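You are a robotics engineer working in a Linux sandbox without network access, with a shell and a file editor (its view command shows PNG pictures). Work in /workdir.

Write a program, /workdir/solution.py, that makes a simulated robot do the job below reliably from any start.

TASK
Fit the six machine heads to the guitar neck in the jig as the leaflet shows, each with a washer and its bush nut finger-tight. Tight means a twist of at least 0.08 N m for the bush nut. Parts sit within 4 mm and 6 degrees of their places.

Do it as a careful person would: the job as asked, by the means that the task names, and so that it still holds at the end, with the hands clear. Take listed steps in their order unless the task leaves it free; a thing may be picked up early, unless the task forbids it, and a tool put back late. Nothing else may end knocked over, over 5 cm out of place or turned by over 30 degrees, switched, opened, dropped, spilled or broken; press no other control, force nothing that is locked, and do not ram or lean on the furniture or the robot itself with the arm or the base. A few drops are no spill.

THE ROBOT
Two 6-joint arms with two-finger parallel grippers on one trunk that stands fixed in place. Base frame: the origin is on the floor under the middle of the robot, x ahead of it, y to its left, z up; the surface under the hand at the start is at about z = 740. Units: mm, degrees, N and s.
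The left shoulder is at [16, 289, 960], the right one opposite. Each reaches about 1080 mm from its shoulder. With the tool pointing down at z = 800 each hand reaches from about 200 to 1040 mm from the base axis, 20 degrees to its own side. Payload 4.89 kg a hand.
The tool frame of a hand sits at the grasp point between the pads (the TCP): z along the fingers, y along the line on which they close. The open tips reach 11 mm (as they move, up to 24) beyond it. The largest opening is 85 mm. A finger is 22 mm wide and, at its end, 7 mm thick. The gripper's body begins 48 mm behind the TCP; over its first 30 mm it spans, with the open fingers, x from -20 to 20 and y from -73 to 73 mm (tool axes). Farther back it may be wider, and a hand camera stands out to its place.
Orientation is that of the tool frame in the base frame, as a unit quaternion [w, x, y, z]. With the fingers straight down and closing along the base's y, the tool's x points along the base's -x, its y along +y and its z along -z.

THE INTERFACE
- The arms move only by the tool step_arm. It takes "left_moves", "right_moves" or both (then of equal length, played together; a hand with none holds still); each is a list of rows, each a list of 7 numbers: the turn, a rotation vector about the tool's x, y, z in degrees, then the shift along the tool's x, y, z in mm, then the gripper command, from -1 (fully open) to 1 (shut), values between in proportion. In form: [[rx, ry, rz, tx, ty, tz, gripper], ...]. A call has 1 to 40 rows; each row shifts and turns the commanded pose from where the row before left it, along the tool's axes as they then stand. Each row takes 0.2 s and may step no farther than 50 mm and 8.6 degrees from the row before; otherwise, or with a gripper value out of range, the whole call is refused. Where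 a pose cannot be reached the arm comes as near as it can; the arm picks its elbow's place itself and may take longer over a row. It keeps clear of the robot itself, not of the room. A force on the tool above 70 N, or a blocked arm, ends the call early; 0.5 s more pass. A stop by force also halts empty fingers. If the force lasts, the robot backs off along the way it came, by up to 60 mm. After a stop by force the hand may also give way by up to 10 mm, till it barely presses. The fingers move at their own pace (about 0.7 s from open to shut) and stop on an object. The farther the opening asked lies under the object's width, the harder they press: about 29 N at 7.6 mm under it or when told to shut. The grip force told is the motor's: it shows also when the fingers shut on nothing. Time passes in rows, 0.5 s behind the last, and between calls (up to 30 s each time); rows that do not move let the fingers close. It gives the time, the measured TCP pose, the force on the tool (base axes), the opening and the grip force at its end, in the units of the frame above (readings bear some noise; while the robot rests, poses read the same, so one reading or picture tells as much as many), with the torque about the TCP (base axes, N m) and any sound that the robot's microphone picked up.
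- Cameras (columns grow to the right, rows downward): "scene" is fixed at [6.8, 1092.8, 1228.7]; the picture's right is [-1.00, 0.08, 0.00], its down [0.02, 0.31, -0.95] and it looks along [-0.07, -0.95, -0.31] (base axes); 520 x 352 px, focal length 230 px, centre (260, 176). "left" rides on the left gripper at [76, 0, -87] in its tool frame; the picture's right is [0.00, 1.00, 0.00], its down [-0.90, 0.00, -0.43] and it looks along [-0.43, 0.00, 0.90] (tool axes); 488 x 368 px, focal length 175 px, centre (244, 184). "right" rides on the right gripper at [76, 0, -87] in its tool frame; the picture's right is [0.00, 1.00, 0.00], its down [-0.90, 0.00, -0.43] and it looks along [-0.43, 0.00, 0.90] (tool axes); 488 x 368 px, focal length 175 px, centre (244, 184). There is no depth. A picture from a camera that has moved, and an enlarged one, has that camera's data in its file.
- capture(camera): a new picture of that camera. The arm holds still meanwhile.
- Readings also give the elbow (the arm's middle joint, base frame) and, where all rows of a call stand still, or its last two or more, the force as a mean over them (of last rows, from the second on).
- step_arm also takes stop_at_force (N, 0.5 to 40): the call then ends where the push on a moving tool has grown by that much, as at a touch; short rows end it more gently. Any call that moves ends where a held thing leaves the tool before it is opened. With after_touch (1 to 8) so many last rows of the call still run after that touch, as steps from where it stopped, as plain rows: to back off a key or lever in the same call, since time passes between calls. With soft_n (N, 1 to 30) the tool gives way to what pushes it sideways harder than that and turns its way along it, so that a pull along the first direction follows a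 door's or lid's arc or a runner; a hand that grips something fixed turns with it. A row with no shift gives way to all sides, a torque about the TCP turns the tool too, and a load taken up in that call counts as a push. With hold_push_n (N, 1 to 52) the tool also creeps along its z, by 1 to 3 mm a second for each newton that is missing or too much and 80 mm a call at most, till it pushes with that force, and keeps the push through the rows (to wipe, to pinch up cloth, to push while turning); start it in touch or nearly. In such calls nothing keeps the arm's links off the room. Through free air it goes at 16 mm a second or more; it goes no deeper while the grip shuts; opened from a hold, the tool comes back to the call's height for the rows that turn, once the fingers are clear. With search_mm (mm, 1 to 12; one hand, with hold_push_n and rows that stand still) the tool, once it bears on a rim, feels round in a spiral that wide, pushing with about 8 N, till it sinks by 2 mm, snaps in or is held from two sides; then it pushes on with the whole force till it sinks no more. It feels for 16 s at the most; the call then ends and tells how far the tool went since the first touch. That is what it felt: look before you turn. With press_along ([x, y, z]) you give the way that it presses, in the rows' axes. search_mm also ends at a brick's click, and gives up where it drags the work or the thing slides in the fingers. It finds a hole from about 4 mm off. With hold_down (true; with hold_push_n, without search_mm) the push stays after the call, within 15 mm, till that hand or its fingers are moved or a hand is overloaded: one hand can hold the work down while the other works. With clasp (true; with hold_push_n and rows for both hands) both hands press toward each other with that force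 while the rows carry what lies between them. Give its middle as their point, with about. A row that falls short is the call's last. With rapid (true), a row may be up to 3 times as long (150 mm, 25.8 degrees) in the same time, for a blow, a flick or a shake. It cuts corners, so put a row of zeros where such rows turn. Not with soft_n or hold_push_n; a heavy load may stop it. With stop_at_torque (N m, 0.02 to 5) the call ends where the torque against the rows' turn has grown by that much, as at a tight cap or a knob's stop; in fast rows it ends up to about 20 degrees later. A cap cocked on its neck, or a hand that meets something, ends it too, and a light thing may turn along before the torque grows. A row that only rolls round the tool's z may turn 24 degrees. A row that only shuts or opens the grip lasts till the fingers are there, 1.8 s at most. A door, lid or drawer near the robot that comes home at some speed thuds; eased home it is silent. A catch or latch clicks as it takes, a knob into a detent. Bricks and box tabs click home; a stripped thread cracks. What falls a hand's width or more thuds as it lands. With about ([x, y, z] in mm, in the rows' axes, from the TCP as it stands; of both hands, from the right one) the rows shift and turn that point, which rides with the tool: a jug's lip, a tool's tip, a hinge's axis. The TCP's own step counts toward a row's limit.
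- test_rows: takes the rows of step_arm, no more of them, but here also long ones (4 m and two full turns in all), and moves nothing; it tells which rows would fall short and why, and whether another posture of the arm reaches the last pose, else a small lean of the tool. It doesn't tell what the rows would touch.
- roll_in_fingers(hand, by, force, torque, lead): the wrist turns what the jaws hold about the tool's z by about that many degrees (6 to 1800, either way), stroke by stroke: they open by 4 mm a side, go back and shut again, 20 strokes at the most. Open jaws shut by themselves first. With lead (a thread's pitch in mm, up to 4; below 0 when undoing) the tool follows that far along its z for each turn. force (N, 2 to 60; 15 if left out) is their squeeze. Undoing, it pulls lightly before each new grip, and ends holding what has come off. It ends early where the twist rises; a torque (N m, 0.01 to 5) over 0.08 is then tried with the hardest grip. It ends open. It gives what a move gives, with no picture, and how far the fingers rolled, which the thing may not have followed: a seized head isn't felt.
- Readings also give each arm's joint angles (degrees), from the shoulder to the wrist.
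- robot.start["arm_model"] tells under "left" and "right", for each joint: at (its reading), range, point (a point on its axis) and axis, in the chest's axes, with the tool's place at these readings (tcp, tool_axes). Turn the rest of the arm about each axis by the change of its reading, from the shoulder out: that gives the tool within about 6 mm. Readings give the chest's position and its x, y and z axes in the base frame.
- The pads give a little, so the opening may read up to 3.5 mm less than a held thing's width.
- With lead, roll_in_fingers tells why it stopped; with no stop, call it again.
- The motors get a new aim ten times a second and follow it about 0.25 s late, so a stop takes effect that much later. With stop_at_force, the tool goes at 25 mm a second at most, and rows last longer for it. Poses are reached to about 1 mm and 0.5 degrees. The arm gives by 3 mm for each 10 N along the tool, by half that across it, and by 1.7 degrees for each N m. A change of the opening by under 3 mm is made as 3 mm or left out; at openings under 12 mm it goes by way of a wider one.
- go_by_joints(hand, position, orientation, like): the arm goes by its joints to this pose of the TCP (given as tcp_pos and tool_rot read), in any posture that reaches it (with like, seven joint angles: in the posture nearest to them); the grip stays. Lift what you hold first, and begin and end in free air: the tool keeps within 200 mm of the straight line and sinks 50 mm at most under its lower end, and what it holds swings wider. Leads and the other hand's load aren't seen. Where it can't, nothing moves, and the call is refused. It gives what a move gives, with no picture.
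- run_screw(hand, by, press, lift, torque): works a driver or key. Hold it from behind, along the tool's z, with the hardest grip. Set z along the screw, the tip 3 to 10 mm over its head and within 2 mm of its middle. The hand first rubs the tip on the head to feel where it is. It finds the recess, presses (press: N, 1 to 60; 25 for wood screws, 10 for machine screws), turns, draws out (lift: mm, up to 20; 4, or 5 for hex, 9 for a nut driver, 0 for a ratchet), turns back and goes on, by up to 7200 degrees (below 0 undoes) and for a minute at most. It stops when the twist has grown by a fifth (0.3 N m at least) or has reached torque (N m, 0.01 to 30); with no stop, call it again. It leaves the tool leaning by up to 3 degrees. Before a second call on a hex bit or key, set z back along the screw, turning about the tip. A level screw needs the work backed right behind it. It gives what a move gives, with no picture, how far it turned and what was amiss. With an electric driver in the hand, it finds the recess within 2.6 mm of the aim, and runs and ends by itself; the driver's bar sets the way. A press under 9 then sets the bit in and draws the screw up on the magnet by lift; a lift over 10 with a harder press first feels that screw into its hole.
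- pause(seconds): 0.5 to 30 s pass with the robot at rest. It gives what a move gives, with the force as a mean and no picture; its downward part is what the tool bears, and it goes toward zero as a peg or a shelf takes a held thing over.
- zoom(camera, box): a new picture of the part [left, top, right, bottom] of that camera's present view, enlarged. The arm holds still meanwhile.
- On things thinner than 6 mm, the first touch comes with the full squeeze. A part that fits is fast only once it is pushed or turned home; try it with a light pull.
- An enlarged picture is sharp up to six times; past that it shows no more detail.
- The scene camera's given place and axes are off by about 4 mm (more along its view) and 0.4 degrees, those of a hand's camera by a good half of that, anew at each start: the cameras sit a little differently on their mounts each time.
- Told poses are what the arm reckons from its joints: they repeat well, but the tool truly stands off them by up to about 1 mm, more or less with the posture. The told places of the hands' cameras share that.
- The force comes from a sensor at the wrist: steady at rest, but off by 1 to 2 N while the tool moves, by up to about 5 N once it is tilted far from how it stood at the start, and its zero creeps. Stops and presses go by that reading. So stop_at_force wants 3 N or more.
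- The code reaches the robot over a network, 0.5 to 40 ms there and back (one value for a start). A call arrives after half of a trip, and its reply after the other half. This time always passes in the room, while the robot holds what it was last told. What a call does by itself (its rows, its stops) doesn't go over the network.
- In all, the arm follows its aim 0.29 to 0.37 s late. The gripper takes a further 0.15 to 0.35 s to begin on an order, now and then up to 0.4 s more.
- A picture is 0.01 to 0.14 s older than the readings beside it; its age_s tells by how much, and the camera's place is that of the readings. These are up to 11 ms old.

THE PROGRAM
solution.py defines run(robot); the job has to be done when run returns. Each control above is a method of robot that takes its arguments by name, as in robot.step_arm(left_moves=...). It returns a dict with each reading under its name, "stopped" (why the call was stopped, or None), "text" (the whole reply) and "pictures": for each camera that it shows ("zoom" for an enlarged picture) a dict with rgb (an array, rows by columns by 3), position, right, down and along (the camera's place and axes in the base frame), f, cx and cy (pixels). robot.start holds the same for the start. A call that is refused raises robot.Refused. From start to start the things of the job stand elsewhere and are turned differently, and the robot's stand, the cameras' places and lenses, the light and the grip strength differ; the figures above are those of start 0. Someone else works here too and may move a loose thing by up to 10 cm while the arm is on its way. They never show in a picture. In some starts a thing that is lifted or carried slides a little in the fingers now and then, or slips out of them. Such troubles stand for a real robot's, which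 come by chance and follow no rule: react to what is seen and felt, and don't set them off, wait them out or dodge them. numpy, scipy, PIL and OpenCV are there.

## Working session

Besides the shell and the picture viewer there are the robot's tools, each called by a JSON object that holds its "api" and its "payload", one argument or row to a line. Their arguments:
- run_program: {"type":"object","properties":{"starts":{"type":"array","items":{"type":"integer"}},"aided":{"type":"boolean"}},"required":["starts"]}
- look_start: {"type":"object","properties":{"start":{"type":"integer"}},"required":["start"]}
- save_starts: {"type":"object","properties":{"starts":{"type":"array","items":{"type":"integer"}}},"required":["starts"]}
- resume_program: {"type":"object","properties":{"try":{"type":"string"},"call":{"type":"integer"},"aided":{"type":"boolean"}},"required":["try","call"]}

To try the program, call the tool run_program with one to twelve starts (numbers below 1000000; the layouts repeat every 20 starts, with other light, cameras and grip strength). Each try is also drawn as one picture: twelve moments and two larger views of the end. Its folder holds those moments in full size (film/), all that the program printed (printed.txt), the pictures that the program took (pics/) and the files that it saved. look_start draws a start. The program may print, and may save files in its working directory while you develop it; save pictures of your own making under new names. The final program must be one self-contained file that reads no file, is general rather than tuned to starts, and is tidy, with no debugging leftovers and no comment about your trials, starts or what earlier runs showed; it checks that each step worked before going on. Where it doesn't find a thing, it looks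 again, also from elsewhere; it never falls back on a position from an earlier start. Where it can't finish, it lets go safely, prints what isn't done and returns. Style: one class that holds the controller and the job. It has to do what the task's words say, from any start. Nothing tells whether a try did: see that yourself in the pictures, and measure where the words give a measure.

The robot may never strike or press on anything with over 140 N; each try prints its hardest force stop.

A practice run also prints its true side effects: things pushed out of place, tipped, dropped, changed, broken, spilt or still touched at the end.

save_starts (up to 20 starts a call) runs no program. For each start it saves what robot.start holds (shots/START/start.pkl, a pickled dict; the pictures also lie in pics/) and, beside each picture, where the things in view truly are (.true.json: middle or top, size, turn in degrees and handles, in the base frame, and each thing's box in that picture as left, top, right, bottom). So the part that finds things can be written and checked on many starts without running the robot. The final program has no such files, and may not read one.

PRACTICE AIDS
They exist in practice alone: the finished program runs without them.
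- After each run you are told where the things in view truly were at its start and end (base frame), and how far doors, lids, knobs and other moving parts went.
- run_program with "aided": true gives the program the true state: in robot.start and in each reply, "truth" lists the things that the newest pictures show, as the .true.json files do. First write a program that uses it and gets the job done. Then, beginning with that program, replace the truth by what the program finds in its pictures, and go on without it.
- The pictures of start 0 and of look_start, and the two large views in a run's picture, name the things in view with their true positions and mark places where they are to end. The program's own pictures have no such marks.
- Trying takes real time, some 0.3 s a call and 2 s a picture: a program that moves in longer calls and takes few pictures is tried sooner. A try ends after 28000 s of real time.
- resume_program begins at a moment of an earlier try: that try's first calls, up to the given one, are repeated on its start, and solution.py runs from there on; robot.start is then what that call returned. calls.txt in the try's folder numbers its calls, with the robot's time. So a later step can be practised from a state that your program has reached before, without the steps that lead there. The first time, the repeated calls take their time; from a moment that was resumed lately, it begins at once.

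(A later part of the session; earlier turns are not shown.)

```bash
cd /workdir; grep -v "\] key" runs/012_start0/printed.txt | grep -v align | cut -c1-230
```

```text
[4.1 #3] jig 0.741 [544.  56. 752.   0.   0.   0.]
[14.3 #7] nests [546.49  58.13 759.6    0.24  -0.01  -0.  ] 0.917
[16.4 #9] nests [546.64  58.49 759.5    0.22   0.17   0.1 ] 0.909
[20.3 #11] nests [545.18  56.3  759.53   0.22   0.19  -0.08] 0.977
[24.2 #13] nests [547.55  55.42 759.45   0.23   0.09  -0.09] 0.935
[26.3 #15] nests [547.36  55.21 759.56   0.24  -0.15  -0.14] 0.924
[26.3 #15] mount [  1.11  -2.2    7.27  -0.03  -0.06   0.14 546.95  56.78 752.1    0.08   0.    -0.  ] 0.088
[34.7 #18] jig 0.762 [548.  60. 752.   0.   0.   0.]
[45.6 #22] nests [543.69  56.08 752.63   0.23  -0.26  -0.01] 0.932
[47.7 #24] nests [543.68  56.49 752.8    0.27   0.06  -0.11] 0.932
[51.6 #26] nests [546.85  59.89 752.66   0.27   0.06  -0.02] 0.956
[55.5 #28] nests [550.3   57.13 752.3    0.24   0.07   0.04] 0.945
[57.6 #30] nests [550.53  56.85 752.64   0.23  -0.12   0.11] 0.94
[57.6 #30] mount [ -2.86  -1.75  -0.59  -0.07  -0.1    0.25 547.06  56.63 752.3   -0.02  -0.     0.  ] 0.089
[58.5 #31] STATE cal
[73.3 #39] gripped head [ 388.6  -187.11  740.3    86.94   -0.      0.  ] 5.5
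[77.5 #40] carried 5.5
[77.5 #41] in hand [ 0.13 -0.4   0.   -0.97 -0.    0.  ] 1.0
[79.8 #43] seated [-0.66  0.26  0.1 ] -0.007 [-0.6  0.1  3.7]
[82.4 #46] check [-0.36  0.11  0.  ] -0.446 1.0 [-0.8  0.1 38. ]
[89.8 #50] gripped head [ 394.8  -272.65  740.3   106.05   -0.      0.  ] 5.5
[94.0 #51] carried 5.5
[94.0 #52] in hand [ 0.27  0.3   0.   -0.35 -0.    0.  ] 1.0
[97.1 #55] seated [-0.5  -0.46  0.5 ] 0.246 [-0.6 -0.2  5.4]
[100.1 #58] check [-0.72 -0.46  0.  ] -0.104 1.0 [-0.85 -0.55 38.  ]
[107.8 #62] gripped head [ 447.51 -154.83  740.3    63.23   -0.      0.  ] 5.5
[111.4 #63] carried 5.5
[111.4 #64] in hand [-0.17 -0.5   0.   -0.56 -0.    0.  ] 1.0
[116.1 #69] seated [-0.77  0.23  0.1 ] -0.163 [-0.1 -0.1  0.5]
[118.7 #72] check [-0.16 -0.07  0.  ] -0.71 1.0 [-0.35  0.1  38.  ]
[125.4 #76] gripped head [ 427.71 -347.87  740.3     5.09   -0.      0.  ] 5.5
[129.4 #77] carried 5.5
[129.4 #78] in hand [-0.31 -0.46  0.   -0.81 -0.    0.  ] 1.0
[132.5 #81] seated [-0.76  0.47 -0.  ] 0.233 [-0.8 -0.3  7.6]
[135.7 #84] check [-0.6   0.06  0.  ] -0.308 1.0 [-0.95  0.1  38.  ]
[142.8 #88] gripped head [ 446.29 -402.5   740.3    -8.12   -0.      0.  ] 5.5
[149.6 #89] carried 5.5
[149.6 #90] in hand [-0.08  0.39  0.   -0.57 -0.    0.  ] 1.0
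[151.9 #92] seated [-0.83 -0.1   0.3 ] 0.194 [-0.8 -0.4  5.6]
[155.1 #95] check [-0.68 -0.76  0.  ] -0.628 1.0 [-0.85 -0.55 38.  ]
[168.2 #100] gripped head [ 399.51 -479.83  740.3   229.97    0.      0.  ] 5.5
[178.6 #102] carried 5.5
[178.6 #103] in hand [ 0.17  0.58  0.   -0.22 -0.    0.  ] 1.0
[181.7 #106] seated [-0.86 -0.04  0.1 ] 0.143 [0.7 0.5 2.8]
[184.3 #109] check [-0.59  0.07  0.  ] -0.163 1.0 [-0.85  0.05 38.  ]
[185.2 #110] STATE heads
[191.2 #112] neck 0.827 [ 692.47 -115.41  790.3    -2.      0.      0.  ]
[196.4 #114] fingerboard [154.61  74.44  28.44  -2.18   0.     0.22] moved [-0.06 -0.02  1.29 -0.02  0.    0.35] 0.909 heel [135.93  74.76  26.59] [0.4 0.9 0.4] [-0.14  0.06  0.  ]
[202.5 #118] fingerboard [154.87  74.45  69.17  -2.17   0.     0.36] moved [ 0.47  0.08 -0.27  0.02 -0.   -0.02] 0.881 heel [136.35  74.75  66.11] [ 0.2  0.5 -5.8] [-0.02  0.01 -0.02]
[206.2 #120] fingerboard [ 0.05 -0.72 61.62  0.07  0.08  0.15] moved [ 0.07 -0.04 -0.6  -0.03 -0.   -0.13] 0.818 heel [ 0.64 -0.75 60.36] [ 0.2  1.  -4.5] [-0.08  0.04 -0.02]
[207.9 #122] fingerboard [-1.    0.48 62.2   0.06  0.08  0.18] moved [ 0.06  0.    0.18 -0.01 -0.    0.04] 0.864 heel [-0.47  0.45 60.64] [ 0.3  0.7 -4.8] [-0.04  0.04 -0.01]
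[209.5 #124] fingerboard [ 0.34  0.58 60.86  0.08  0.08  0.2 ] moved [-0.07  0.    0.06  0.02 -0.    0.01] 0.864 heel [ 1.    0.55 59.17] [ 0.1  0.9 -5. ] [-0.08  0.01  0.  ]
[211.2 #126] fingerboard [-0.75 -0.62 61.84  0.07  0.08  0.18] moved [ 0.01  0.   -0.11 -0.01 -0.   -0.02] 0.83 heel [-0.16 -0.65 60.34] [ 0.2  1.6 -4.7] [-0.18  0.04 -0.01]
[214.1 #128] fingerboard [-0.24 -0.61 40.31  0.07 -0.33  0.23] moved [ 0.02 -0.01 -0.08  0.   -0.   -0.02] 0.869 heel [ 0.29 -0.65 38.33] [ 0.7  1.3 -4.6] [-0.14  0.11  0.  ]
[220.2 #132] fingerboard [ 0.48 -0.81 25.08  0.04  0.    0.17] moved [ 0.48 -0.81  1.08  0.04  0.    0.17] 0.909 heel [ 0.83 -0.84 23.63] [ 0.1  0.5 -0.8] [-0.1   0.   -0.02]
[224.9 #134] STATE neck
[228.9 #136] washer [391.6  128.31 757.4 ] 0.958 -0.004
[228.9 #136] washer [392.77  44.88 757.4 ] 0.942 -0.003
[228.9 #136] washer [392.77 -38.55 757.4 ] 0.941 -0.004
[228.9 #136] washer [392.77   2.58 757.4 ] 0.929 -0.004
[228.9 #136] washer [391.6   86.01 757.4 ] 0.928 0.005
[228.9 #136] washer [392.77 -80.86 757.4 ] 0.924 0.002
[228.9 #136] washer [425.67  86.01 757.4 ] 0.903 -0.192
[228.9 #136] washer [425.67  44.88 757.4 ] 0.89 -0.15
[228.9 #136] washer [425.67 128.31 757.4 ] 0.887 -0.136
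[228.9 #136] washer [425.67 -38.55 757.4 ] 0.877 -0.16
[228.9 #136] washer [425.67   2.58 757.4 ] 0.873 -0.106
[228.9 #136] washer [425.67 -80.86 757.4 ] 0.853 -0.192
[228.9 #136] washer [505.58 111.86 757.4 ] 0.564 -0.278
[230.5 #138] bush nut [426.11   2.97 757.4 ] 0.955 -0.191
[230.5 #138] bush nut [426.11  45.24 757.4 ] 0.95 -0.225
[230.5 #138] bush nut [426.11 128.61 757.4 ] 0.945 -0.199
[230.5 #138] bush nut [426.11 -39.31 757.4 ] 0.94 -0.245
[230.5 #138] bush nut [426.11 -80.4  757.4 ] 0.922 -0.281
[230.5 #138] bush nut [426.11  86.34 757.4 ] 0.92 -0.316
[230.5 #138] bush nut [392.06  45.24 757.4 ] 0.892 0.02
[230.5 #138] bush nut [392.06  86.34 757.4 ] 0.888 0.031
[230.5 #138] bush nut [392.06 127.44 757.4 ] 0.868 -0.0
[230.5 #138] bush nut [392.06   2.97 757.4 ] 0.861 0.012
[230.5 #138] bush nut [392.06 -38.13 757.4 ] 0.858 0.013
[230.5 #138] bush nut [393.23 -80.4  757.4 ] 0.844 0.016
[230.5 #138] bush nut [505.96 112.17 757.4 ] 0.65 -0.249
[230.5 #138] bush nut [491.87 130.96 757.4 ] 0.645 -0.225
[230.5 #138] bush nut [507.13  26.45 757.4 ] 0.564 -0.197
[233.2 #140] washer [391.47 -80.96 757.4 ] 0.973 -0.032
[233.2 #140] ring [391.75 -81.06 757.4   -2.06  -0.     0.  ] 1.0
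[235.9 #142] gripped 1.1 [ 0.25  0.64 -0.3 ] [-0.3 -2.3  4.3] 10.0
[240.5 #145] held [ 2.77  1.21 -0.3 ] [  -2.52    0.58   -0.   -329.21   -0.     -0.  ] 0.312 post [-1.1 -0.2  0. ] 0.51 1.1
[249.2 #154] down [ 1.64 -0.51 -0.51] [29.25 41.12 37.2 ] [-0.3  0.4  4.3]
[252.4 #157] washer at [ 0.68 -0.09  0.   89.15  0.    0.  ] 0.302 post [1.15 0.25 0.  ]
[253.3 #158] STATE w0
[256.5 #160] bush nut [425.91 -72.8  757.4 ] 0.824 -0.488
[256.5 #160] ring [425.86 -72.83 757.4    0.05  -0.    -0.  ] 0.903
[259.6 #162] gripped 10.8 [ 0.42 -0.15 -4.  ] [ 0.6  0.5 -0.1] 19.4
[264.1 #165] held [ 0.17  0.02 -4.  ] [ 0.25  0.17 -0.    0.26 -0.    0.  ] 0.778 post [-0.95 -0.05  0.  ] 0.517 10.8
[268.2 #167] down [ 0.5   0.16 -3.2 ] [25.48 43.15 34.8 ] [0.3 0.3 0.6] [-0.06  0.05  0.02]
   TEXT roll_in_fingers fingers rolled: 1070.0 | strokes: 7
[330.8 #169] rolled [ 1.16  0.   -4.7 ] [26.15 42.99 33.3 ] -169.788 18.5 [ 0.7 -0.1 -0.2] [0.04 0.11 0.  ]
```

```bash
cd /workdir && ls && cat mk.sh && cat src/a_core.py src/c_rings.py
```

```text
dev
mk.sh
pics
runs
shots
solution.py
src
start0
tmp
#!/bin/bash
cd /workdir; cat src/[a-x]_*.py dev/hook.py $1 > solution.py; python3 -c "import ast;ast.parse(open('solution.py').read())"; date
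"""Fits six machine heads to a guitar neck in its jig, in the leaflet's order:
heads into the nests, the neck over their posts, the washers, the bush nuts.

Lengths are mm and angles degrees. A part's pose is [x, y, z, yaw, pitch, roll].
"""
from types import SimpleNamespace

import cv2
import numpy as np
from scipy import ndimage
from scipy.spatial.transform import Rotation

# The hand.
DOWN = np.diag([-1.0, 1.0, -1.0])
CAMERA_PLACE = np.array([75.7, 0.0, -86.3])
CAMERA_AXES = np.array([[0.0, -0.9028, -0.43], [1.0, 0.0, 0.0], [0.0, -0.43, 0.9028]])
TIP = 24.4                  # the nearly shut fingertips, beyond the TCP
OPENING = 85.0
STILL = [0.0] * 6
REACH = 885.0               # from an arm's upright axis, with the fingers down near the bench
WRIST = 162.0               # the wrist's turn either way

# The jig, from the middle of its nests; the neck's holes lie on the same grid.
BENCH = 740.0
JIG_HEIGHT = 12.0
GRID = np.array([[x, y, 0.0] for x in (26.0, -26.0) for y in (43.0, 0.0, -43.0)])

# A machine head, from the foot of its post's axis.
HEAD_HEIGHT = 38.0
KEY = np.array([-29.85, 6.0, 5.5])


def turn(yaw, pitch=0.0, roll=0.0):
    return Rotation.from_euler("ZYX", [yaw, pitch, roll], degrees=True).as_matrix()


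def wrap(angle, period=360.0):
    return (angle + period / 2) % period - period / 2


def placed(pose, points):
    """Points of a part, in the base frame."""
    return np.asarray(points, float) @ turn(*pose[3:6]).T + pose[:3]


def solve(residual, start, pull, scales):
    """Robust least squares; pull holds each unknown toward its starting value."""
    x = np.array(start, float)
    hold = np.asarray(pull, float) ** 2 + 1e-6
    for scale in scales:
        r = residual(x)
        slope = np.column_stack([(residual(x + 1e-3 * e) - r) / 1e-3 for e in np.eye(len(x))])
        weighted = slope.T / (1 + (r / scale) ** 2) ** 2
        x -= np.linalg.solve(weighted @ slope + np.diag(hold), weighted @ r + hold * (x - start))
    return x


# Pictures. A view has rgb, its camera's place and axes, f and the principal point.

def remounted(view, mount):
    """The view with its camera shifted and turned by the mount's error."""
    tilt = Rotation.from_rotvec(mount[3:], degrees=True).as_matrix()
    return SimpleNamespace(**{**vars(view), "place": view.told_place + view.told_axes @ mount[:3],
                              "axes": view.told_axes @ tilt})


def project(view, points):
    q = (np.asarray(points, float) - view.place) @ view.axes
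    return view.f * q[..., :2] / np.maximum(q[..., 2:], 1.0) + view.centre


def rays(view, pixels):
    q = (pixels - view.centre) / view.f
    return np.column_stack([q, np.ones(len(q))]) @ view.axes.T


def sample(view, image, points):
    """The image's values where it shows these points; NaN beyond its border."""
    uv = project(view, points).astype(np.float32)
    if uv.ndim == 2:
        return sample(view, image, np.asarray(points)[None])[0]
    return cv2.remap(image, uv[..., 0], uv[..., 1], cv2.INTER_LINEAR, borderValue=[np.nan] * 4)


def plan(view, image, middle, half, step):
    """The image as a map of the level plane through middle, and each cell's point."""
    xs, ys = (middle[i] + np.arange(-half[i], half[i], step) for i in (0, 1))
    cells = np.stack([*np.meshgrid(xs, ys, indexing="ij"), np.full((len(xs), len(ys)), middle[2])], -1)
    return sample(view, image, cells), cells


def best_matches(image, cells, pattern, half, yaws, count=1, apart=20.0):
    """Where a map looks most like pattern(x, y), which is NaN where it doesn't matter."""
    step = cells[1, 0, 0] - cells[0, 0, 0]
    known = np.isfinite(image)
    if not known.any():
        return []
    image = np.where(known, image, np.median(image[known])).astype(np.float32)
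    top, top_yaw = np.full(image.shape, -1.0), np.zeros(image.shape)
    n = np.ceil(np.array(half) / step).astype(int)
    gx, gy = np.mgrid[-n[0]:n[0] + 1, -n[1]:n[1] + 1] * step
    floor = (0.15 * image.std()) ** 2
    for yaw in yaws:
        c, s = np.cos(np.radians(yaw)), np.sin(np.radians(yaw))
        shape = pattern(c * gx + s * gy, c * gy - s * gx)
        used = np.isfinite(shape)
        shape = np.where(used, (shape - np.nanmean(shape)) / np.nanstd(shape), 0.0)
        mean, square, cross = (cv2.filter2D(a, -1, (k / used.sum()).astype(np.float32))
                               for a, k in ((image, used), (image ** 2, used), (image, shape)))
        score = cross / np.sqrt(np.maximum(square - mean ** 2, 0) + floor + 1e-12)
        top_yaw[score > top] = yaw
        top = np.maximum(top, score)
    top[~known] = -1
    found = []
    for _ in range(count):
        at = np.unravel_index(top.argmax(), top.shape)
        found.append((top[at], np.r_[cells[at], top_yaw[at], 0.0, 0.0]))
        top[np.linalg.norm(cells - cells[at], axis=-1) < apart] = -1
    return found


# Outlines. A row is [x, y, outward x, outward y, z if that side faces the camera, z if not].

def circle(radius, heights=(0.0, 0.0), count=48, at=(0.0, 0.0), hollow=False):
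    a = np.linspace(0, 2 * np.pi, count, endpoint=False)
    out = np.column_stack([np.cos(a), np.sin(a)])
    return np.column_stack([radius * out + at[:2], -out if hollow else out, np.tile(heights, (count, 1))])


def rectangle(half, heights, at=(0.0, 0.0), hollow=False, count=8):
    rows = []
    for nx, ny in ((1, 0), (-1, 0), (0, 1), (0, -1)):
        for t in np.linspace(-0.8, 0.8, count):
            sign = -1 if hollow else 1
            rows.append([at[0] + half[0] * (nx or t), at[1] + half[1] * (ny or t), sign * nx, sign * ny, *heights])
    return np.array(rows)


def rounded(half, radius, at, count=64):
    a = (np.arange(count) + 0.5) * 2 * np.pi / count
    points = np.column_stack([np.cos(a), np.sin(a)]) * half
    core = np.clip(points, radius - np.array(half), np.array(half) - radius)
    out = (points - core) / np.linalg.norm(points - core, axis=1, keepdims=True)
    return np.column_stack([core + radius * out + at[:2], out, np.full((count, 2), at[2])])


def trace(view, image, outline, pose, reach):
    """Finds, across each outline point, where the image falls most steeply outward."""
    eye = (view.place - pose[:3]) @ turn(*pose[3:])
    facing = ((eye[:2] - outline[:, :2]) * outline[:, 2:4]).sum(1) > 0
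    points = np.column_stack([outline[:, :2], np.where(facing, outline[:, 4], outline[:, 5])])
    normals = np.column_stack([outline[:, 2:4], np.zeros(len(outline))])
    step = np.linalg.norm(eye) / view.f / 2
    n = int(reach / step) + 3
    offsets = np.arange(-n, n + 1) * step
    profile = sample(view, image, placed(pose, points[:, None] + offsets[:, None] * normals[:, None]))
    fall = np.nan_to_num(-ndimage.gaussian_filter1d(profile, 1.6, axis=1, order=1, mode="nearest"))
    peak = fall[:, 1:-1].argmax(1) + 1
    before, most, after = (fall[np.arange(len(fall)), peak + i] for i in (-1, 0, 1))
    good = (most >= before) & (most >= after) & (most > max(1e-9, 0.2 * np.percentile(most, 75)))
    shift = offsets[peak] + step * 0.5 * (before - after) / np.minimum(before - 2 * most + after, -1e-12)
    pixels = project(view, placed(pose, points + shift[:, None] * normals))
    return points[good], normals[good], pixels[good]


def gaps(view, edges, pose):
    """How far the traced edges lie outside the outline of a part at this pose."""
    points, normals, pixels = edges
    axes = turn(*pose[3:6])
    eye, way = (view.place - pose[:3]) @ axes, rays(view, pixels) @ axes
    hits = eye + way * ((points[:, 2] - eye[2]) / way[:, 2])[:, None]
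    return ((hits - points) * normals).sum(1)


def fit(view, image, outline, pose, reaches, pull):
    """The pose that lays the outline on the picture's edges, and the share of it that is met."""
    first, pose = np.array(pose, float), np.array(pose, float)
    for reach in reaches:
        edges = trace(view, image, outline, pose, reach)
        if len(edges[0]) < 8:
            return first, 0.0
        pose = solve(lambda p: gaps(view, edges, p), pose, pull, (reach, reach / 2, reach / 4))
    slack = max(0.3, 0.8 * np.linalg.norm(view.place - pose[:3]) / view.f)
    return pose, np.sum(np.abs(gaps(view, edges, pose)) < slack) / len(outline)


def blueness(rgb):
    return (rgb[..., 2] - rgb[..., 0]) / (rgb[..., 2] + rgb[..., 0] + 20)


def nests_pattern(x, y):
    x, y = np.abs(np.abs(x) - 26), np.abs(y - 43 * np.clip(np.round(y / 43), -1, 1))
    edge = np.maximum(x - 14.4, y - 16.4)
    return np.where(edge < 8, (edge < 0) & (edge > -4), np.nan)


NEST_RIMS = np.vstack([rectangle((14.4, 16.4), (0, 2), at) for at in GRID])
NESTS = np.vstack([NEST_RIMS] + [rectangle((10.4, 12.4), (0, 1), at, hollow=True) for at in GRID])
KEY_OUTLINE = rounded((6.75, 9.0), 5.3, KEY)
KEY_OUTLINE = KEY_OUTLINE[(KEY_OUTLINE[:, 2] < 0) | (np.abs(KEY_OUTLINE[:, 1] - KEY[1]) > 3)]
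FIXED = 1e3
LEVEL = (0, 0, 0.05, 0, FIXED, FIXED)
FLAT = (0, 0, FIXED, 0, FIXED, FIXED)


def roundness(view, middle, half, step, radii):
    """A map of how well circles of these radii, round each cell, follow the picture's edges."""
    flat, cells = plan(view, view.rgb, middle, np.add(half, max(radii) + 1), step)
    n = int(max(radii) / step) + 2
    x, y = np.mgrid[-n:n + 1, -n:n + 1] * step
    ring = sum(np.exp(-((np.hypot(x, y) - radius) / step) ** 2) / radius for radius in radii)
    field, kernel = edge_field(flat), ring / ring.sum() * np.exp(2j * np.arctan2(y, x))
    score = sum(cv2.filter2D(part(field).astype(np.float32), -1, part(kernel).astype(np.float32))
                for part in (np.real, np.imag))
    return np.where(np.all(np.abs(cells - middle)[..., :2] <= half, -1), score, -1.0), cells


def post_top(view, guess, reach):
    """The middle of a post's top near guess, and how round it looks."""
    score, cells = roundness(view, guess, (reach, reach), 0.15, (2.0, 2.95))
    at = np.unravel_index(score.argmax(), score.shape)
    return cells[at], score[at]


def hexagon(half, heights):
    """Flats face along y."""
    side = rectangle((half, half * np.tan(np.pi / 6)), heights)[:8]
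    return np.vstack([np.column_stack([side[:, :2] @ spin, side[:, 2:4] @ spin, side[:, 4:]])
                      for spin in (turn(angle)[:2, :2] for angle in range(30, 360, 60))])


# The small parts, from the middle of their top faces.
WASHER = SimpleNamespace(name="washer", radii=(4.35, 7.5), tint=(-0.15, 0.13), width=15.0, bite=2.6,
                         outline=np.vstack([circle(7.5, (-0.6, 0)), circle(4.35, (-0.6, 0), hollow=True)]))
NUT = SimpleNamespace(name="bush nut", radii=(3.1, 5.8), tint=(-1.0, -0.13), width=11.0, bite=3.4,
                      outline=np.vstack([hexagon(5.5, (0, 0)), circle(3.1, count=24, hollow=True)]))
PEG_HEIGHT = 17.3
FACE = 24.0                 # the seated headstock's face, above the jig


def rings_in(view, kind, middle, half, count):
    """Places of the washers or nuts that lie level with middle."""
    step = max(0.3, 1.2 * (view.place[2] - middle[2]) / view.f)
    score, cells = roundness(view, middle, half, step, kind.radii)
    ring = circle(np.mean(kind.radii), count=16)[:, [0, 1, 4]]
    found = []
    for _ in range(count):
        at = np.unravel_index(score.argmax(), score.shape)
        if score[at] < 0.55:
            break
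        tint = np.nanmedian(blueness(sample(view, view.rgb, cells[at] + ring)))
        NOTE(kind.name, cells[at], score[at], tint)
        if kind.tint[0] < tint < kind.tint[1]:
            found.append(np.r_[cells[at], 0.0, 0.0, 0.0])
        score[np.linalg.norm(cells - cells[at], axis=-1) < 10] = -1
    return found


def fit_ring(view, kind, pose, pull=FLAT):
    image = view.rgb[..., 1]
    fits = [fit(view, image, kind.outline, np.r_[pose[:3], pose[3] + swing, pose[4:]], (1.2, 0.8, 0.5), pull)
            for swing in ((0, -20, 20) if kind is NUT else (0,))]
    return max(fits, key=lambda result: result[1])
```

```bash
cd /workdir && cat src/n_class.py
```

```text
class MachineHeadFitter:
    """One hand works at a time, whichever reaches better, while the other waits to its side."""

    def __init__(self, robot):
        self.robot = robot
        self.reply = robot.start
        self.left, self.right = (
            SimpleNamespace(name=name, side=side, axis=np.array([60.0, 420.0 * side]), opening=OPENING,
                            f=robot.start["pictures"][name]["f"],
                            size=np.array(robot.start["pictures"][name]["rgb"].shape[1::-1], float),
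                            mount=np.zeros(6), balance=np.ones(3), jig=None)
            for name, side in (("left", 1), ("right", -1)))
        self.arm = self.right
        self.loose_heads = []

    # Moving. Places are those of the fingertips; yaw 0 has the camera on the robot's side.

    def reading(self, name):
        return np.array(self.reply[f"{self.arm.name}_{name}"])

    def tool(self):
        axes = Rotation.from_quat(np.roll(self.reading("tool_rot"), -1)).as_matrix()
        return self.reading("tcp_pos") + TIP * axes[:, 2], axes

    def yaw(self):
        axes = self.tool()[1]
        return float(np.degrees(np.arctan2(-axes[0, 1], axes[1, 1])))

    def in_hand(self, point):
        tip, axes = self.tool()
        return axes.T @ (point[:3] - tip)

    def in_base(self, point):
        tip, axes = self.tool()
        return tip + axes @ point

    @staticmethod
    def distance(arm, point):
        return np.linalg.norm(point[:2] - arm.axis)

    def heading(self, tip):
        """The yaw at which the wrist is in the middle of its range."""
        x, y = tip[:2] - self.arm.axis
        return np.degrees(np.arctan2(y, x) + self.arm.side * np.arcsin(min(1.0, 127 / np.hypot(x, y))))

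    def step(self, rows, **options):
        """Plays rows of [turn, shift] with the present opening. True if nothing stopped them."""
        grip = 1 - 2 * self.arm.opening / OPENING
        for i in range(0, len(rows), 40):
            moves = [[*map(float, row), grip] for row in rows[i:i + 40]]
            self.reply = self.robot.step_arm(**{self.arm.name + "_moves": moves}, **options)
            if self.reply["stopped"]:
                return False
        return True

    def rows_through(self, poses):
        """Rows that pass through poses (tip, axes). The robot rounds each to 0.1, so the rest is carried on."""
        tip, axes = self.tool()
        tcp, rows = tip - TIP * axes[:, 2], []
        for next_tip, next_axes in poses:
            row = np.r_[Rotation.from_matrix(axes.T @ next_axes).as_rotvec(degrees=True),
                        axes.T @ (next_tip - TIP * next_axes[:, 2] - tcp)].round(1)
            tcp, axes = tcp + axes @ row[3:], axes @ Rotation.from_rotvec(row[:3], degrees=True).as_matrix()
            rows.append(row)
        return rows

    def move(self, *stations, pace=40.0, rest=2, **options):
        """Goes through stations (tip, yaw) with the fingers straight down."""
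        tip = self.tool()[0]
        yaw = self.heading(tip) + wrap(self.yaw() - self.heading(tip))
        poses = []
        for goal, goal_yaw in stations:
            goal = np.asarray(goal, float)
            goal_yaw = self.heading(goal) + wrap(goal_yaw - self.heading(goal))
            count = int(np.ceil(max(np.linalg.norm(goal - tip) / pace, abs(goal_yaw - yaw) / (pace / 5), 1e-3)))
            shares = (np.r_[np.arange(count) + 0.5, count] / count) if count > 1 else [1.0]
            poses += [(tip + share * (goal - tip), turn(yaw + share * (goal_yaw - yaw)) @ DOWN) for share in shares]
            tip, yaw = goal, goal_yaw
        return self.step(self.rows_through(poses) + [STILL] * rest, **options)

    def travel(self, tip, yaw, over=None, **options):
        """Goes up to the height over, across, and down to tip."""
        here, over = self.tool()[0], over or self.clear
        stations = [(np.r_[here[:2], over], self.yaw())] if here[2] < over - 2 else []
        if tip[2] < over - 2:
            stations.append((np.r_[tip[:2], over], yaw))
        return self.move(*stations, (tip, yaw), **options)

    def shift(self, by, swing=0.0, pace=20.0, rest=0, **options):
        """A straight move, given in the base frame, and a turn about the upright."""
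        tip, axes = self.tool()
        count = max(1, int(np.ceil(max(np.linalg.norm(by) / pace, abs(swing) / 6))))
        shares = np.arange(1, count + 1) / count
        poses = [(tip + np.multiply(by, share), turn(swing * share) @ axes) for share in shares]
        return self.step(self.rows_through(poses) + [STILL] * rest, **options)

    def align(self, point, goal, within=0.6, tries=3):
        """Nudges the hand, which moves by whole millimetres, until a point that rides with it is at goal."""
        for _ in range(tries):
            miss = goal - self.in_base(point)
            NOTE("align", miss)
            if np.abs(miss[:2]).max() < within and abs(miss[2]) < max(within, 0.7):
                return
            self.shift(miss.round())

    def press(self, depth, force, pace=1.5):
        """Goes down until the push has grown by force. True if it did so within depth."""
        return not self.shift([0, 0, -depth], pace=pace, stop_at_force=force)

    def grip(self, opening):
        self.arm.opening = opening
        self.step([STILL])
        return self.reading("gripper_width")

    def park(self):
        self.travel(np.array([430.0, 520.0 * self.arm.side, 990.0]), 0, BENCH + 120, rest=0)

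    def use(self, arm):
        if arm is not self.arm:
            self.park()
            self.arm = arm

    # Seeing.

    def view_of(self, picture):
        u, _, vt = np.linalg.svd(np.column_stack([picture[name] for name in ("right", "down", "along")]))
        axes = u @ vt
        view = SimpleNamespace(rgb=(picture["rgb"] * self.arm.balance).astype(np.float32), f=picture["f"],
                               centre=np.array([picture["cx"], picture["cy"]]) - 0.5, told_axes=axes,
                               told_place=self.reading("tcp_pos") + axes @ CAMERA_AXES.T @ CAMERA_PLACE)
        return remounted(view, self.arm.mount)

    def look(self, point=None, span=None):
        """A picture from the hand's camera, enlarged to about span mm round point if that is given."""
        arm = self.arm
        if point is None:
            return self.view_of(self.robot.capture(camera=arm.name)["pictures"][arm.name])
        q = (self.in_hand(point) + [0, 0, TIP] - CAMERA_PLACE) @ CAMERA_AXES - arm.mount[:3]
        half = arm.size / 2 * np.clip(span * arm.f / q[2] / arm.size[0], 1 / 6, 1)
        middle = np.clip(arm.f * q[:2] / q[2] + arm.size / 2, half, arm.size - half)
        box = [int(round(a)) for a in (*(middle - half), *(middle + half))]
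        return self.view_of(self.robot.zoom(camera=arm.name, box=box)["pictures"]["zoom"])

    def hover(self, point, height, yaw, ahead):
        """Brings the camera over point, or so far behind it, with the fingertips at height."""
        tip = np.r_[point[:2], height] + turn(yaw) @ [CAMERA_PLACE[0] - ahead, 0, 0]
        limit = REACH - max(0.0, height - 850) / 4
        tip[:2] = self.arm.axis + (tip[:2] - self.arm.axis) * min(1.0, limit / self.distance(self.arm, tip))
        self.travel(tip, yaw, rest=3)

    def look_down(self, point, height, span, yaw=0.0, ahead=0.0):
        self.hover(point, height, yaw, ahead)
        return self.look(point, span)

    # Step 1 of the leaflet: the jig. Each hand finds it in its own reckoning.

    @property
    def jig(self):
        return self.arm.jig

    @property
    def bench(self):
        return self.jig[2] - JIG_HEIGHT

    @property
    def clear(self):
        """A height at which empty fingertips pass over everything in the work area."""
        return self.jig[2] + 52

    def find_jig(self):
        """Finds the nests from high up and takes the bench's grey as the camera's neutral."""
        for spot in ((640, 40), (560, 200), (620, -200)):
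            self.move(((*spot, 1010), 0))
            view = self.look()
            blue, cells = plan(view, blueness(view.rgb), (spot[0] - 20, spot[1], BENCH + JIG_HEIGHT), (220, 350), 2.0)
            score, jig = best_matches(blue, cells, nests_pattern, (65, 80), range(-20, 21, 5))[0]
            NOTE("jig", score, jig)
            if score > 0.48:
                bench = plan(view, view.rgb, placed(jig, (-115, -250, -JIG_HEIGHT)), (45, 200), 3.0)[0]
                grey = np.nanmedian(bench.reshape(-1, 3), axis=0)
                self.arm.balance = grey.mean() / grey
                self.arm.jig = fit(view, blueness(view.rgb), NESTS, jig, (4, 3, 2), FLAT)[0]
                return
        raise RuntimeError("the jig was not found")

    def trace_nests(self, view):
        blue = blueness(cv2.GaussianBlur(view.rgb, (0, 0), 0.6))
        flat, cells = plan(view, blue, self.jig[:3] + [0, 0, 1], (75, 90), 1.0)
        guess = best_matches(flat, cells, nests_pattern, (60, 75), [self.jig[3]])[0][1]
        pose, met = fit(view, blue, NESTS, guess, (4, 4, 3, 2, 1), (0, 0, 0, 0, 3, 3))
        NOTE("nests", pose, met)
        return trace(view, blue, NESTS, pose, 0.8), met

    def calibrate(self):
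        """Feels the jig's height, then gets the camera's mount and the jig's pose from several sides."""
        heading = self.heading(self.jig)
        self.arm.opening = 14.0
        self.travel(placed(self.jig, (0, -130, 10)), heading - 90 * self.arm.side)
        if not self.press(20, 4):
            raise RuntimeError("the jig's top was not felt")
        self.jig[2] = self.tool()[0][2]
        self.arm.opening = OPENING
        shots = []
        for swing, ahead, aside, height in ((-90, 40, 35, 52), (-90, 10, -45, 62), (0, 30, 0, 52),
                                            (90, 40, -45, 52), (90, 10, 35, 62)):
            yaw = heading + swing * self.arm.side
            spot = self.jig[:3] + turn(heading) @ [aside, 0, 0]
            self.hover(spot, self.jig[2] + height, yaw, ahead)
            view = self.look(self.jig, 185)
            edges, met = self.trace_nests(view)
            if met > 0.6:
                shots.append((view, edges))
        if len(shots) < 4:
            raise RuntimeError("the nests were not seen well enough")

        def residual(x):
            return np.concatenate([gaps(remounted(view, x[:6]), edges, x[6:]) for view, edges in shots])

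        x = solve(residual, np.r_[np.zeros(6), self.jig], [0.2] * 3 + [3] * 3 + list(FLAT), (30, 10, 3, 1, 0.5, 0.4))
        NOTE("mount", x, np.median(np.abs(residual(x))))
        if np.median(np.abs(residual(x))) > 0.4:
            raise RuntimeError("the views of the nests disagree")
        self.arm.mount, self.arm.jig = x[:6], x[6:]

    def set_up(self):
        for arm in (self.left, self.right):
            self.use(arm)
            self.find_jig()
            self.calibrate()

    # Step 2: the machine heads.

    def nest(self, index):
        """A head's pose in its nest: the key points outward."""
        return np.r_[placed(self.jig, GRID[index]), self.jig[3] + (180 if GRID[index, 0] > 0 else 0), 0, 0]

    def survey_heads(self, wanted):
        """Looks along the bench until so many loose heads are seen."""
        self.use(self.right)
        self.arm.opening = OPENING
        for x, y in ((-130, -260), (-130, -520), (-90, 120), (40, -260)):
            spot = placed(self.jig, (x, y, -JIG_HEIGHT))
            view = self.look_down(spot, spot[2] + 150, 520)
            for head in heads_in(view, spot, (190, 270), 24):
                in_nests = np.all(np.abs(head[:2] - self.jig[:2]) < (45, 65))
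                if not in_nests and all(np.linalg.norm(head[:2] - other[:2]) > 20 for other in self.loose_heads):
                    self.loose_heads.append(head)
            if len(self.loose_heads) >= wanted:
                return

    def grasp_twist(self, *poses):
        """The least turn of a head in the hand that keeps the wrist in range at these poses."""
        return min(range(-45, 46, 3), key=lambda twist: abs(twist) + 100 * sum(
            max(0, abs(wrap(pose[3] - twist - self.heading(pose))) - WRIST) for pose in poses))

    def pick_head(self, head, nest):
        """Takes a head by its post, key toward the camera. Its pose as gripped, or None."""
        self.arm.opening = 24.0
        for _ in range(3):
            yaw = head[3] - self.grasp_twist(head, nest)
            self.travel(head[:3] + [0, 0, HEAD_HEIGHT + 14], yaw)
            view = self.look(placed(head, KEY / 2), 105)
            seen = heads_in(view, placed(head, KEY * [1, 1, 0]), (35, 35), 2)
            if not seen:
                return None
            nearest = min(seen, key=lambda pose: np.linalg.norm(pose[:2] - head[:2]))
            before, head = head, fit_key(view, nearest, (1.0, 0.8), FLAT)[0]
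            if np.linalg.norm(head[:2] - before[:2]) < 6 and abs(wrap(head[3] - before[3])) < 10:
                break
        else:
            return None
        above = self.tool()[0][2]
        self.move((np.r_[head[:2], above - 8], yaw), (head[:3] + [0, 0, 18], yaw), pace=12, rest=0)
        self.align(np.zeros(3), head[:3] + [0, 0, 18], within=0.9)
        width = self.grip(0.0)
        NOTE("gripped head", head, width)
        if not 2.0 < width < 7.5:
            self.grip(24.0)
            return None
        tip, axes = self.tool()
        head[:3] -= axes[:, 1] * (axes[:, 1] @ (head[:3] - tip))
        return head

    def seat_head(self, head, nest):
        """Carries the gripped head to its nest and sets it in. True if it then stands there."""
        foot, twist = self.in_hand(head), wrap(head[3] - self.yaw())
        self.travel(nest[:3] + [0, 0, foot[2] + 7], nest[3] - twist, self.jig[2] + HEAD_HEIGHT + 8 + foot[2])
        NOTE("carried", self.reading("gripper_width"))
        guess = np.r_[self.in_base(foot), self.yaw() + twist, 0, 0]
        view = self.look(placed(guess, KEY / 2 + [0, 0, 6]), 75)
        head, met = fit_key(view, guess, (3, 1.5, 0.8), FLAT)
        NOTE("in hand", head - guess, met)
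        foot = self.in_hand(head) * [1, 0, 1]
        key = placed(head, KEY) - self.in_base(foot)
        twist = wrap(np.degrees(np.arctan2(key[1], key[0]) - np.arctan2(KEY[1], KEY[0])) - self.yaw())
        aim = placed(nest, (-0.4, 0, 4))
        self.move((aim - self.in_base(foot) + self.tool()[0], nest[3] - twist), rest=0)
        self.align(foot, aim)
        self.step([STILL] * 4, hold_push_n=5)
        NOTE("seated", (self.in_base(foot) - nest[:3]) @ turn(nest[3]), wrap(self.yaw() + twist - nest[3]), self.reading("ft_force"))
        if self.in_base(foot)[2] > nest[2] + 0.7:
            self.step([[0, 0, 0, x, y, 0] for x, y in ((1, 0), (0, 1), (0, -1), (0, -1), (0, 1), (-1, 0))], hold_push_n=5)
            NOTE("rubbed", (self.in_base(foot) - nest[:3]) @ turn(nest[3]), self.reading("ft_force"))
        self.grip(20.0)
        self.shift([0, 0, self.clear - self.tool()[0][2]], rest=2)
        view = self.look(placed(nest, KEY / 2 + [0, 0, 6]), 90)
        seen, met = fit_key(view, nest, (3, 1.5, 0.8), FLAT)
        top = (post_top(view, nest[:3] + [0, 0, HEAD_HEIGHT], 6)[0] - nest[:3]) @ turn(nest[3])
        foot = (seen[:3] - nest[:3]) @ turn(nest[3])
        NOTE("check", foot, wrap(seen[3] - nest[3]), met, top)
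        if met > 0.7 and all(-2.0 < at[0] < 0.8 and abs(at[1]) < 1.1 for at in (top, foot)):
            return True
        if met > 0.7:
            self.loose_heads.insert(0, seen)
        return False

    def fit_heads(self):
        empty = list(range(6))
        for _ in range(16):
            if not empty:
                return
            if not self.loose_heads:
                self.survey_heads(len(empty))
                if not self.loose_heads:
                    break
            far = [i for i in empty if self.distance(self.right, self.nest(i)) > REACH]
            if far or any(self.distance(self.right, head) > REACH for head in self.loose_heads):
                self.use(self.left)
                self.loose_heads.sort(key=lambda pose: self.distance(self.left, pose))
            else:
                self.use(self.right)
            head = self.loose_heads.pop(0)
            index = min(far or empty, key=lambda i: (np.linalg.norm(self.nest(i)[:2] - head[:2]) > 20,
                                                     abs(wrap(self.nest(i)[3] - head[3]))))
            head = self.pick_head(head, self.nest(index))
            if head is not None and self.seat_head(head, self.nest(index)):
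                empty.remove(index)
        if empty:
            raise RuntimeError(f"{len(empty)} machine heads are not in their nests")

    # Step 3: the neck.

    def find_neck(self):
        """The neck's pose from its frets and dots."""
        for x, y in ((130, -250), (60, -120), (130, -380)):
            spot = placed(self.jig, (x, y, 38))
            view = self.look_down(spot, spot[2] + 140, 560, ahead=70)
            flat, cells = plan(view, np.log(view.rgb[..., 1] + 20), spot, (220, 300), 1.5)
            score, middle = best_matches(flat, cells, fingerboard_pattern, (60, 145), range(-16, 17))[0]
            NOTE("neck", score, middle)
            if score > 0.4:
                neck = np.r_[placed(middle, -BALANCE), middle[3:]]
                return fit_fingerboard(view, neck, (-400, -120), (3, 2, 1.5))[0]
        raise RuntimeError("the neck was not found")

    def see_fingerboard(self, neck):
        """The neck's pose from the stretch round the hand."""
        view = self.look(placed(neck, BALANCE - [0, 45, 0]), 190)
        seen, met = fit_fingerboard(view, neck, (BALANCE[1] - 100, BALANCE[1] + 20), (5, 3, 2, 1, 0.8))
        NOTE("fingerboard", seen - self.jig, "moved", seen - neck, met, "heel", placed(seen, HEEL) - placed(self.jig, HEEL), self.reading("ft_force"), self.reading("torque"))
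        return seen if met > 0.6 else None

    def carried(self, pose, before):
        """Where a part is that has ridden with the hand since the tool stood at before."""
        tip, axes = self.tool()
        swing = axes @ before[1].T
        angles = Rotation.from_matrix(swing @ turn(*pose[3:])).as_euler("ZYX", degrees=True)
        return np.r_[tip + swing @ (pose[:3] - before[0]), angles]

    def pick_neck(self, neck):
        """Grips the neck at its balance point. Its pose, or None."""
        self.arm.opening = 66.0
        self.travel(placed(neck, BALANCE) + [0, 0, 10], neck[3] + 90, self.clear + 10, rest=3)
        neck = self.see_fingerboard(neck)
        if neck is None:
            return None
        grasp = placed(neck, BALANCE) - [0, 0, 22]
        self.move((grasp + [0, 0, 24], neck[3] + 90), (grasp, neck[3] + 90), pace=12, rest=0)
        self.align(np.zeros(3), grasp)
        if 42 < self.grip(0.0) < 52:
            return neck
        self.grip(66.0)
        return None

    def steer_neck(self, neck, rise):
        """Holds the neck over its place, rise above it, true to what the hand can do. Its pose."""
        for _ in range(6):
            lean = abs(BALANCE[1] * np.radians(neck[5]))
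            miss = placed(self.jig, BALANCE + [0, 0, FACE + rise + lean]) - placed(neck, BALANCE)
            swing = wrap(self.jig[3] - neck[3])
            if np.abs(miss[:2]).max() < 0.65 and abs(miss[2]) < 2 and abs(swing) < 0.27:
                break
            before = self.tool()
            self.shift(miss.round(), round(swing * 2) / 2, pace=15, rest=4)
            neck = self.see_fingerboard(self.carried(neck, before))
        return neck

    def fit_neck(self):
        neck = self.find_neck()
        ends = (placed(neck, BALANCE), placed(self.jig, BALANCE))
        self.use(min(self.left, self.right, key=lambda arm: max(self.distance(arm, end) for end in ends)))
        for _ in range(4):
            on_posts = np.linalg.norm(neck[:2] - self.jig[:2]) < 3 and neck[2] < self.jig[2] + FACE + 10
            neck = self.pick_neck(neck)
            if neck is None:
                neck = self.find_neck()
                continue
            before = self.tool()
            self.shift([0, 0, 12 if on_posts else 40], pace=6, rest=3)
            neck = self.see_fingerboard(self.carried(neck, before))
            if not on_posts:
                neck = self.steer_neck(neck, 36)
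                before = self.tool()
                self.shift([0, 0, -22], pace=3, rest=3)
                neck = self.see_fingerboard(self.carried(neck, before))
            neck = self.steer_neck(neck, 13)
            self.press(24, 9)
            self.grip(66.0)
            self.shift([0, 0, 32], rest=3)
            neck = self.see_fingerboard(np.r_[placed(self.jig, (0, 0, FACE)), self.jig[3:]])
            heel = placed(neck, HEEL) - placed(self.jig, HEEL + [0, 0, FACE])
            if abs(neck[2] - self.jig[2] - FACE) < 2 and abs(heel[2]) < 2.5:
                return
        raise RuntimeError("the neck is not seated")

    # Steps 4 and 5: the washers and the bush nuts.

    def survey_rings(self, kind):
        spot = placed(self.jig, (-135, -10, PEG_HEIGHT - JIG_HEIGHT))
        view = self.look_down(spot, spot[2] + 110, 430)
        return sorted(rings_in(view, kind, spot, (100, 220), 16), key=lambda pose: pose[1])

    def pick_ring(self, kind, ring):
        self.arm.opening = kind.width + 10
        self.travel(ring[:3] + [0, 0, 10], 0, rest=3)
        view = self.look(ring, 70)
        seen = rings_in(view, kind, ring[:3], (12, 12), 1)
        if not seen:
            return None
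        ring, met = fit_ring(view, kind, seen[0])
        yaw = wrap(ring[3], 60) if kind is NUT else 0
        NOTE("ring", ring, met)
        grasp = ring[:3] - [0, 0, kind.bite]
        self.move((grasp + [0, 0, 8], yaw), (grasp, yaw), pace=6, rest=0)
        self.align(np.zeros(3), grasp)
        width = self.grip(kind.width - 8)
        NOTE("gripped", width, self.in_hand(ring), self.reading("ft_force"), self.reading("gripper_force"))
        return ring

    def over_post(self, kind, ring, index, gap):
        before = self.tool()
        post = placed(self.jig, GRID[index] + [0, 0, HEAD_HEIGHT])
        self.shift([0, 0, 12], pace=4)
        self.travel(post + [0, 0, 22], 0, self.clear + 8, rest=3)
        ring = self.carried(ring, before)
        view = self.look(ring[:3] - [0, 0, 10], 60)
        seen, met = fit_ring(view, kind, ring)
        top, score = post_top(view, post, 3)
        NOTE("held", self.in_hand(seen), seen - ring, met, "post", top - post, score, self.reading("gripper_width"))
        point = self.in_hand(seen)
        self.shift(top + [0, 0, gap] - self.in_base(point), pace=8)
        self.align(point, top + [0, 0, gap])
        return point, top

    def fit_washer(self, ring, index, off=(0, 0, 0)):
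        ring = self.pick_ring(WASHER, ring)
        point, top = self.over_post(WASHER, ring, index, 3)
        self.shift([0, 0, -10], pace=3)
        self.align(point, top - [0, 0, 7] + off)
        self.press(12, 4)
        NOTE("down", self.in_base(point) - top, self.tool()[0] - self.jig[:3], self.reading("ft_force"))
        self.grip(22.0)
        view = self.look_down(top, self.clear, 50)
        face = np.r_[top[:2], self.jig[2] + FACE + 1.2, 0, 0, 0]
        seen, met = fit_ring(view, WASHER, face)
        NOTE("washer at", seen - face, met, "post", post_top(view, top, 3)[0] - top)

    def fit_nut(self, ring, index):
        ring = self.pick_ring(NUT, ring)
        point, top = self.over_post(NUT, ring, index, 12)
        self.press(26, 5)
        NOTE("down", self.in_base(point) - top, self.in_base(point) - self.jig[:3], self.reading("ft_force"), self.reading("torque"))
        self.look(self.tool()[0], 60)
        self.reply = self.robot.roll_in_fingers(hand=self.arm.name, by=1800, force=15, torque=0.15, lead=1.0)
        NOTE("rolled", self.in_base(point) - top, self.in_base(point) - self.jig[:3], self.yaw(), self.reading("gripper_width"), self.reading("ft_force"), self.reading("torque"))
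        self.arm.opening = 22.0
        self.look(self.tool()[0], 60)
        self.look_down(top, self.clear, 50)
```

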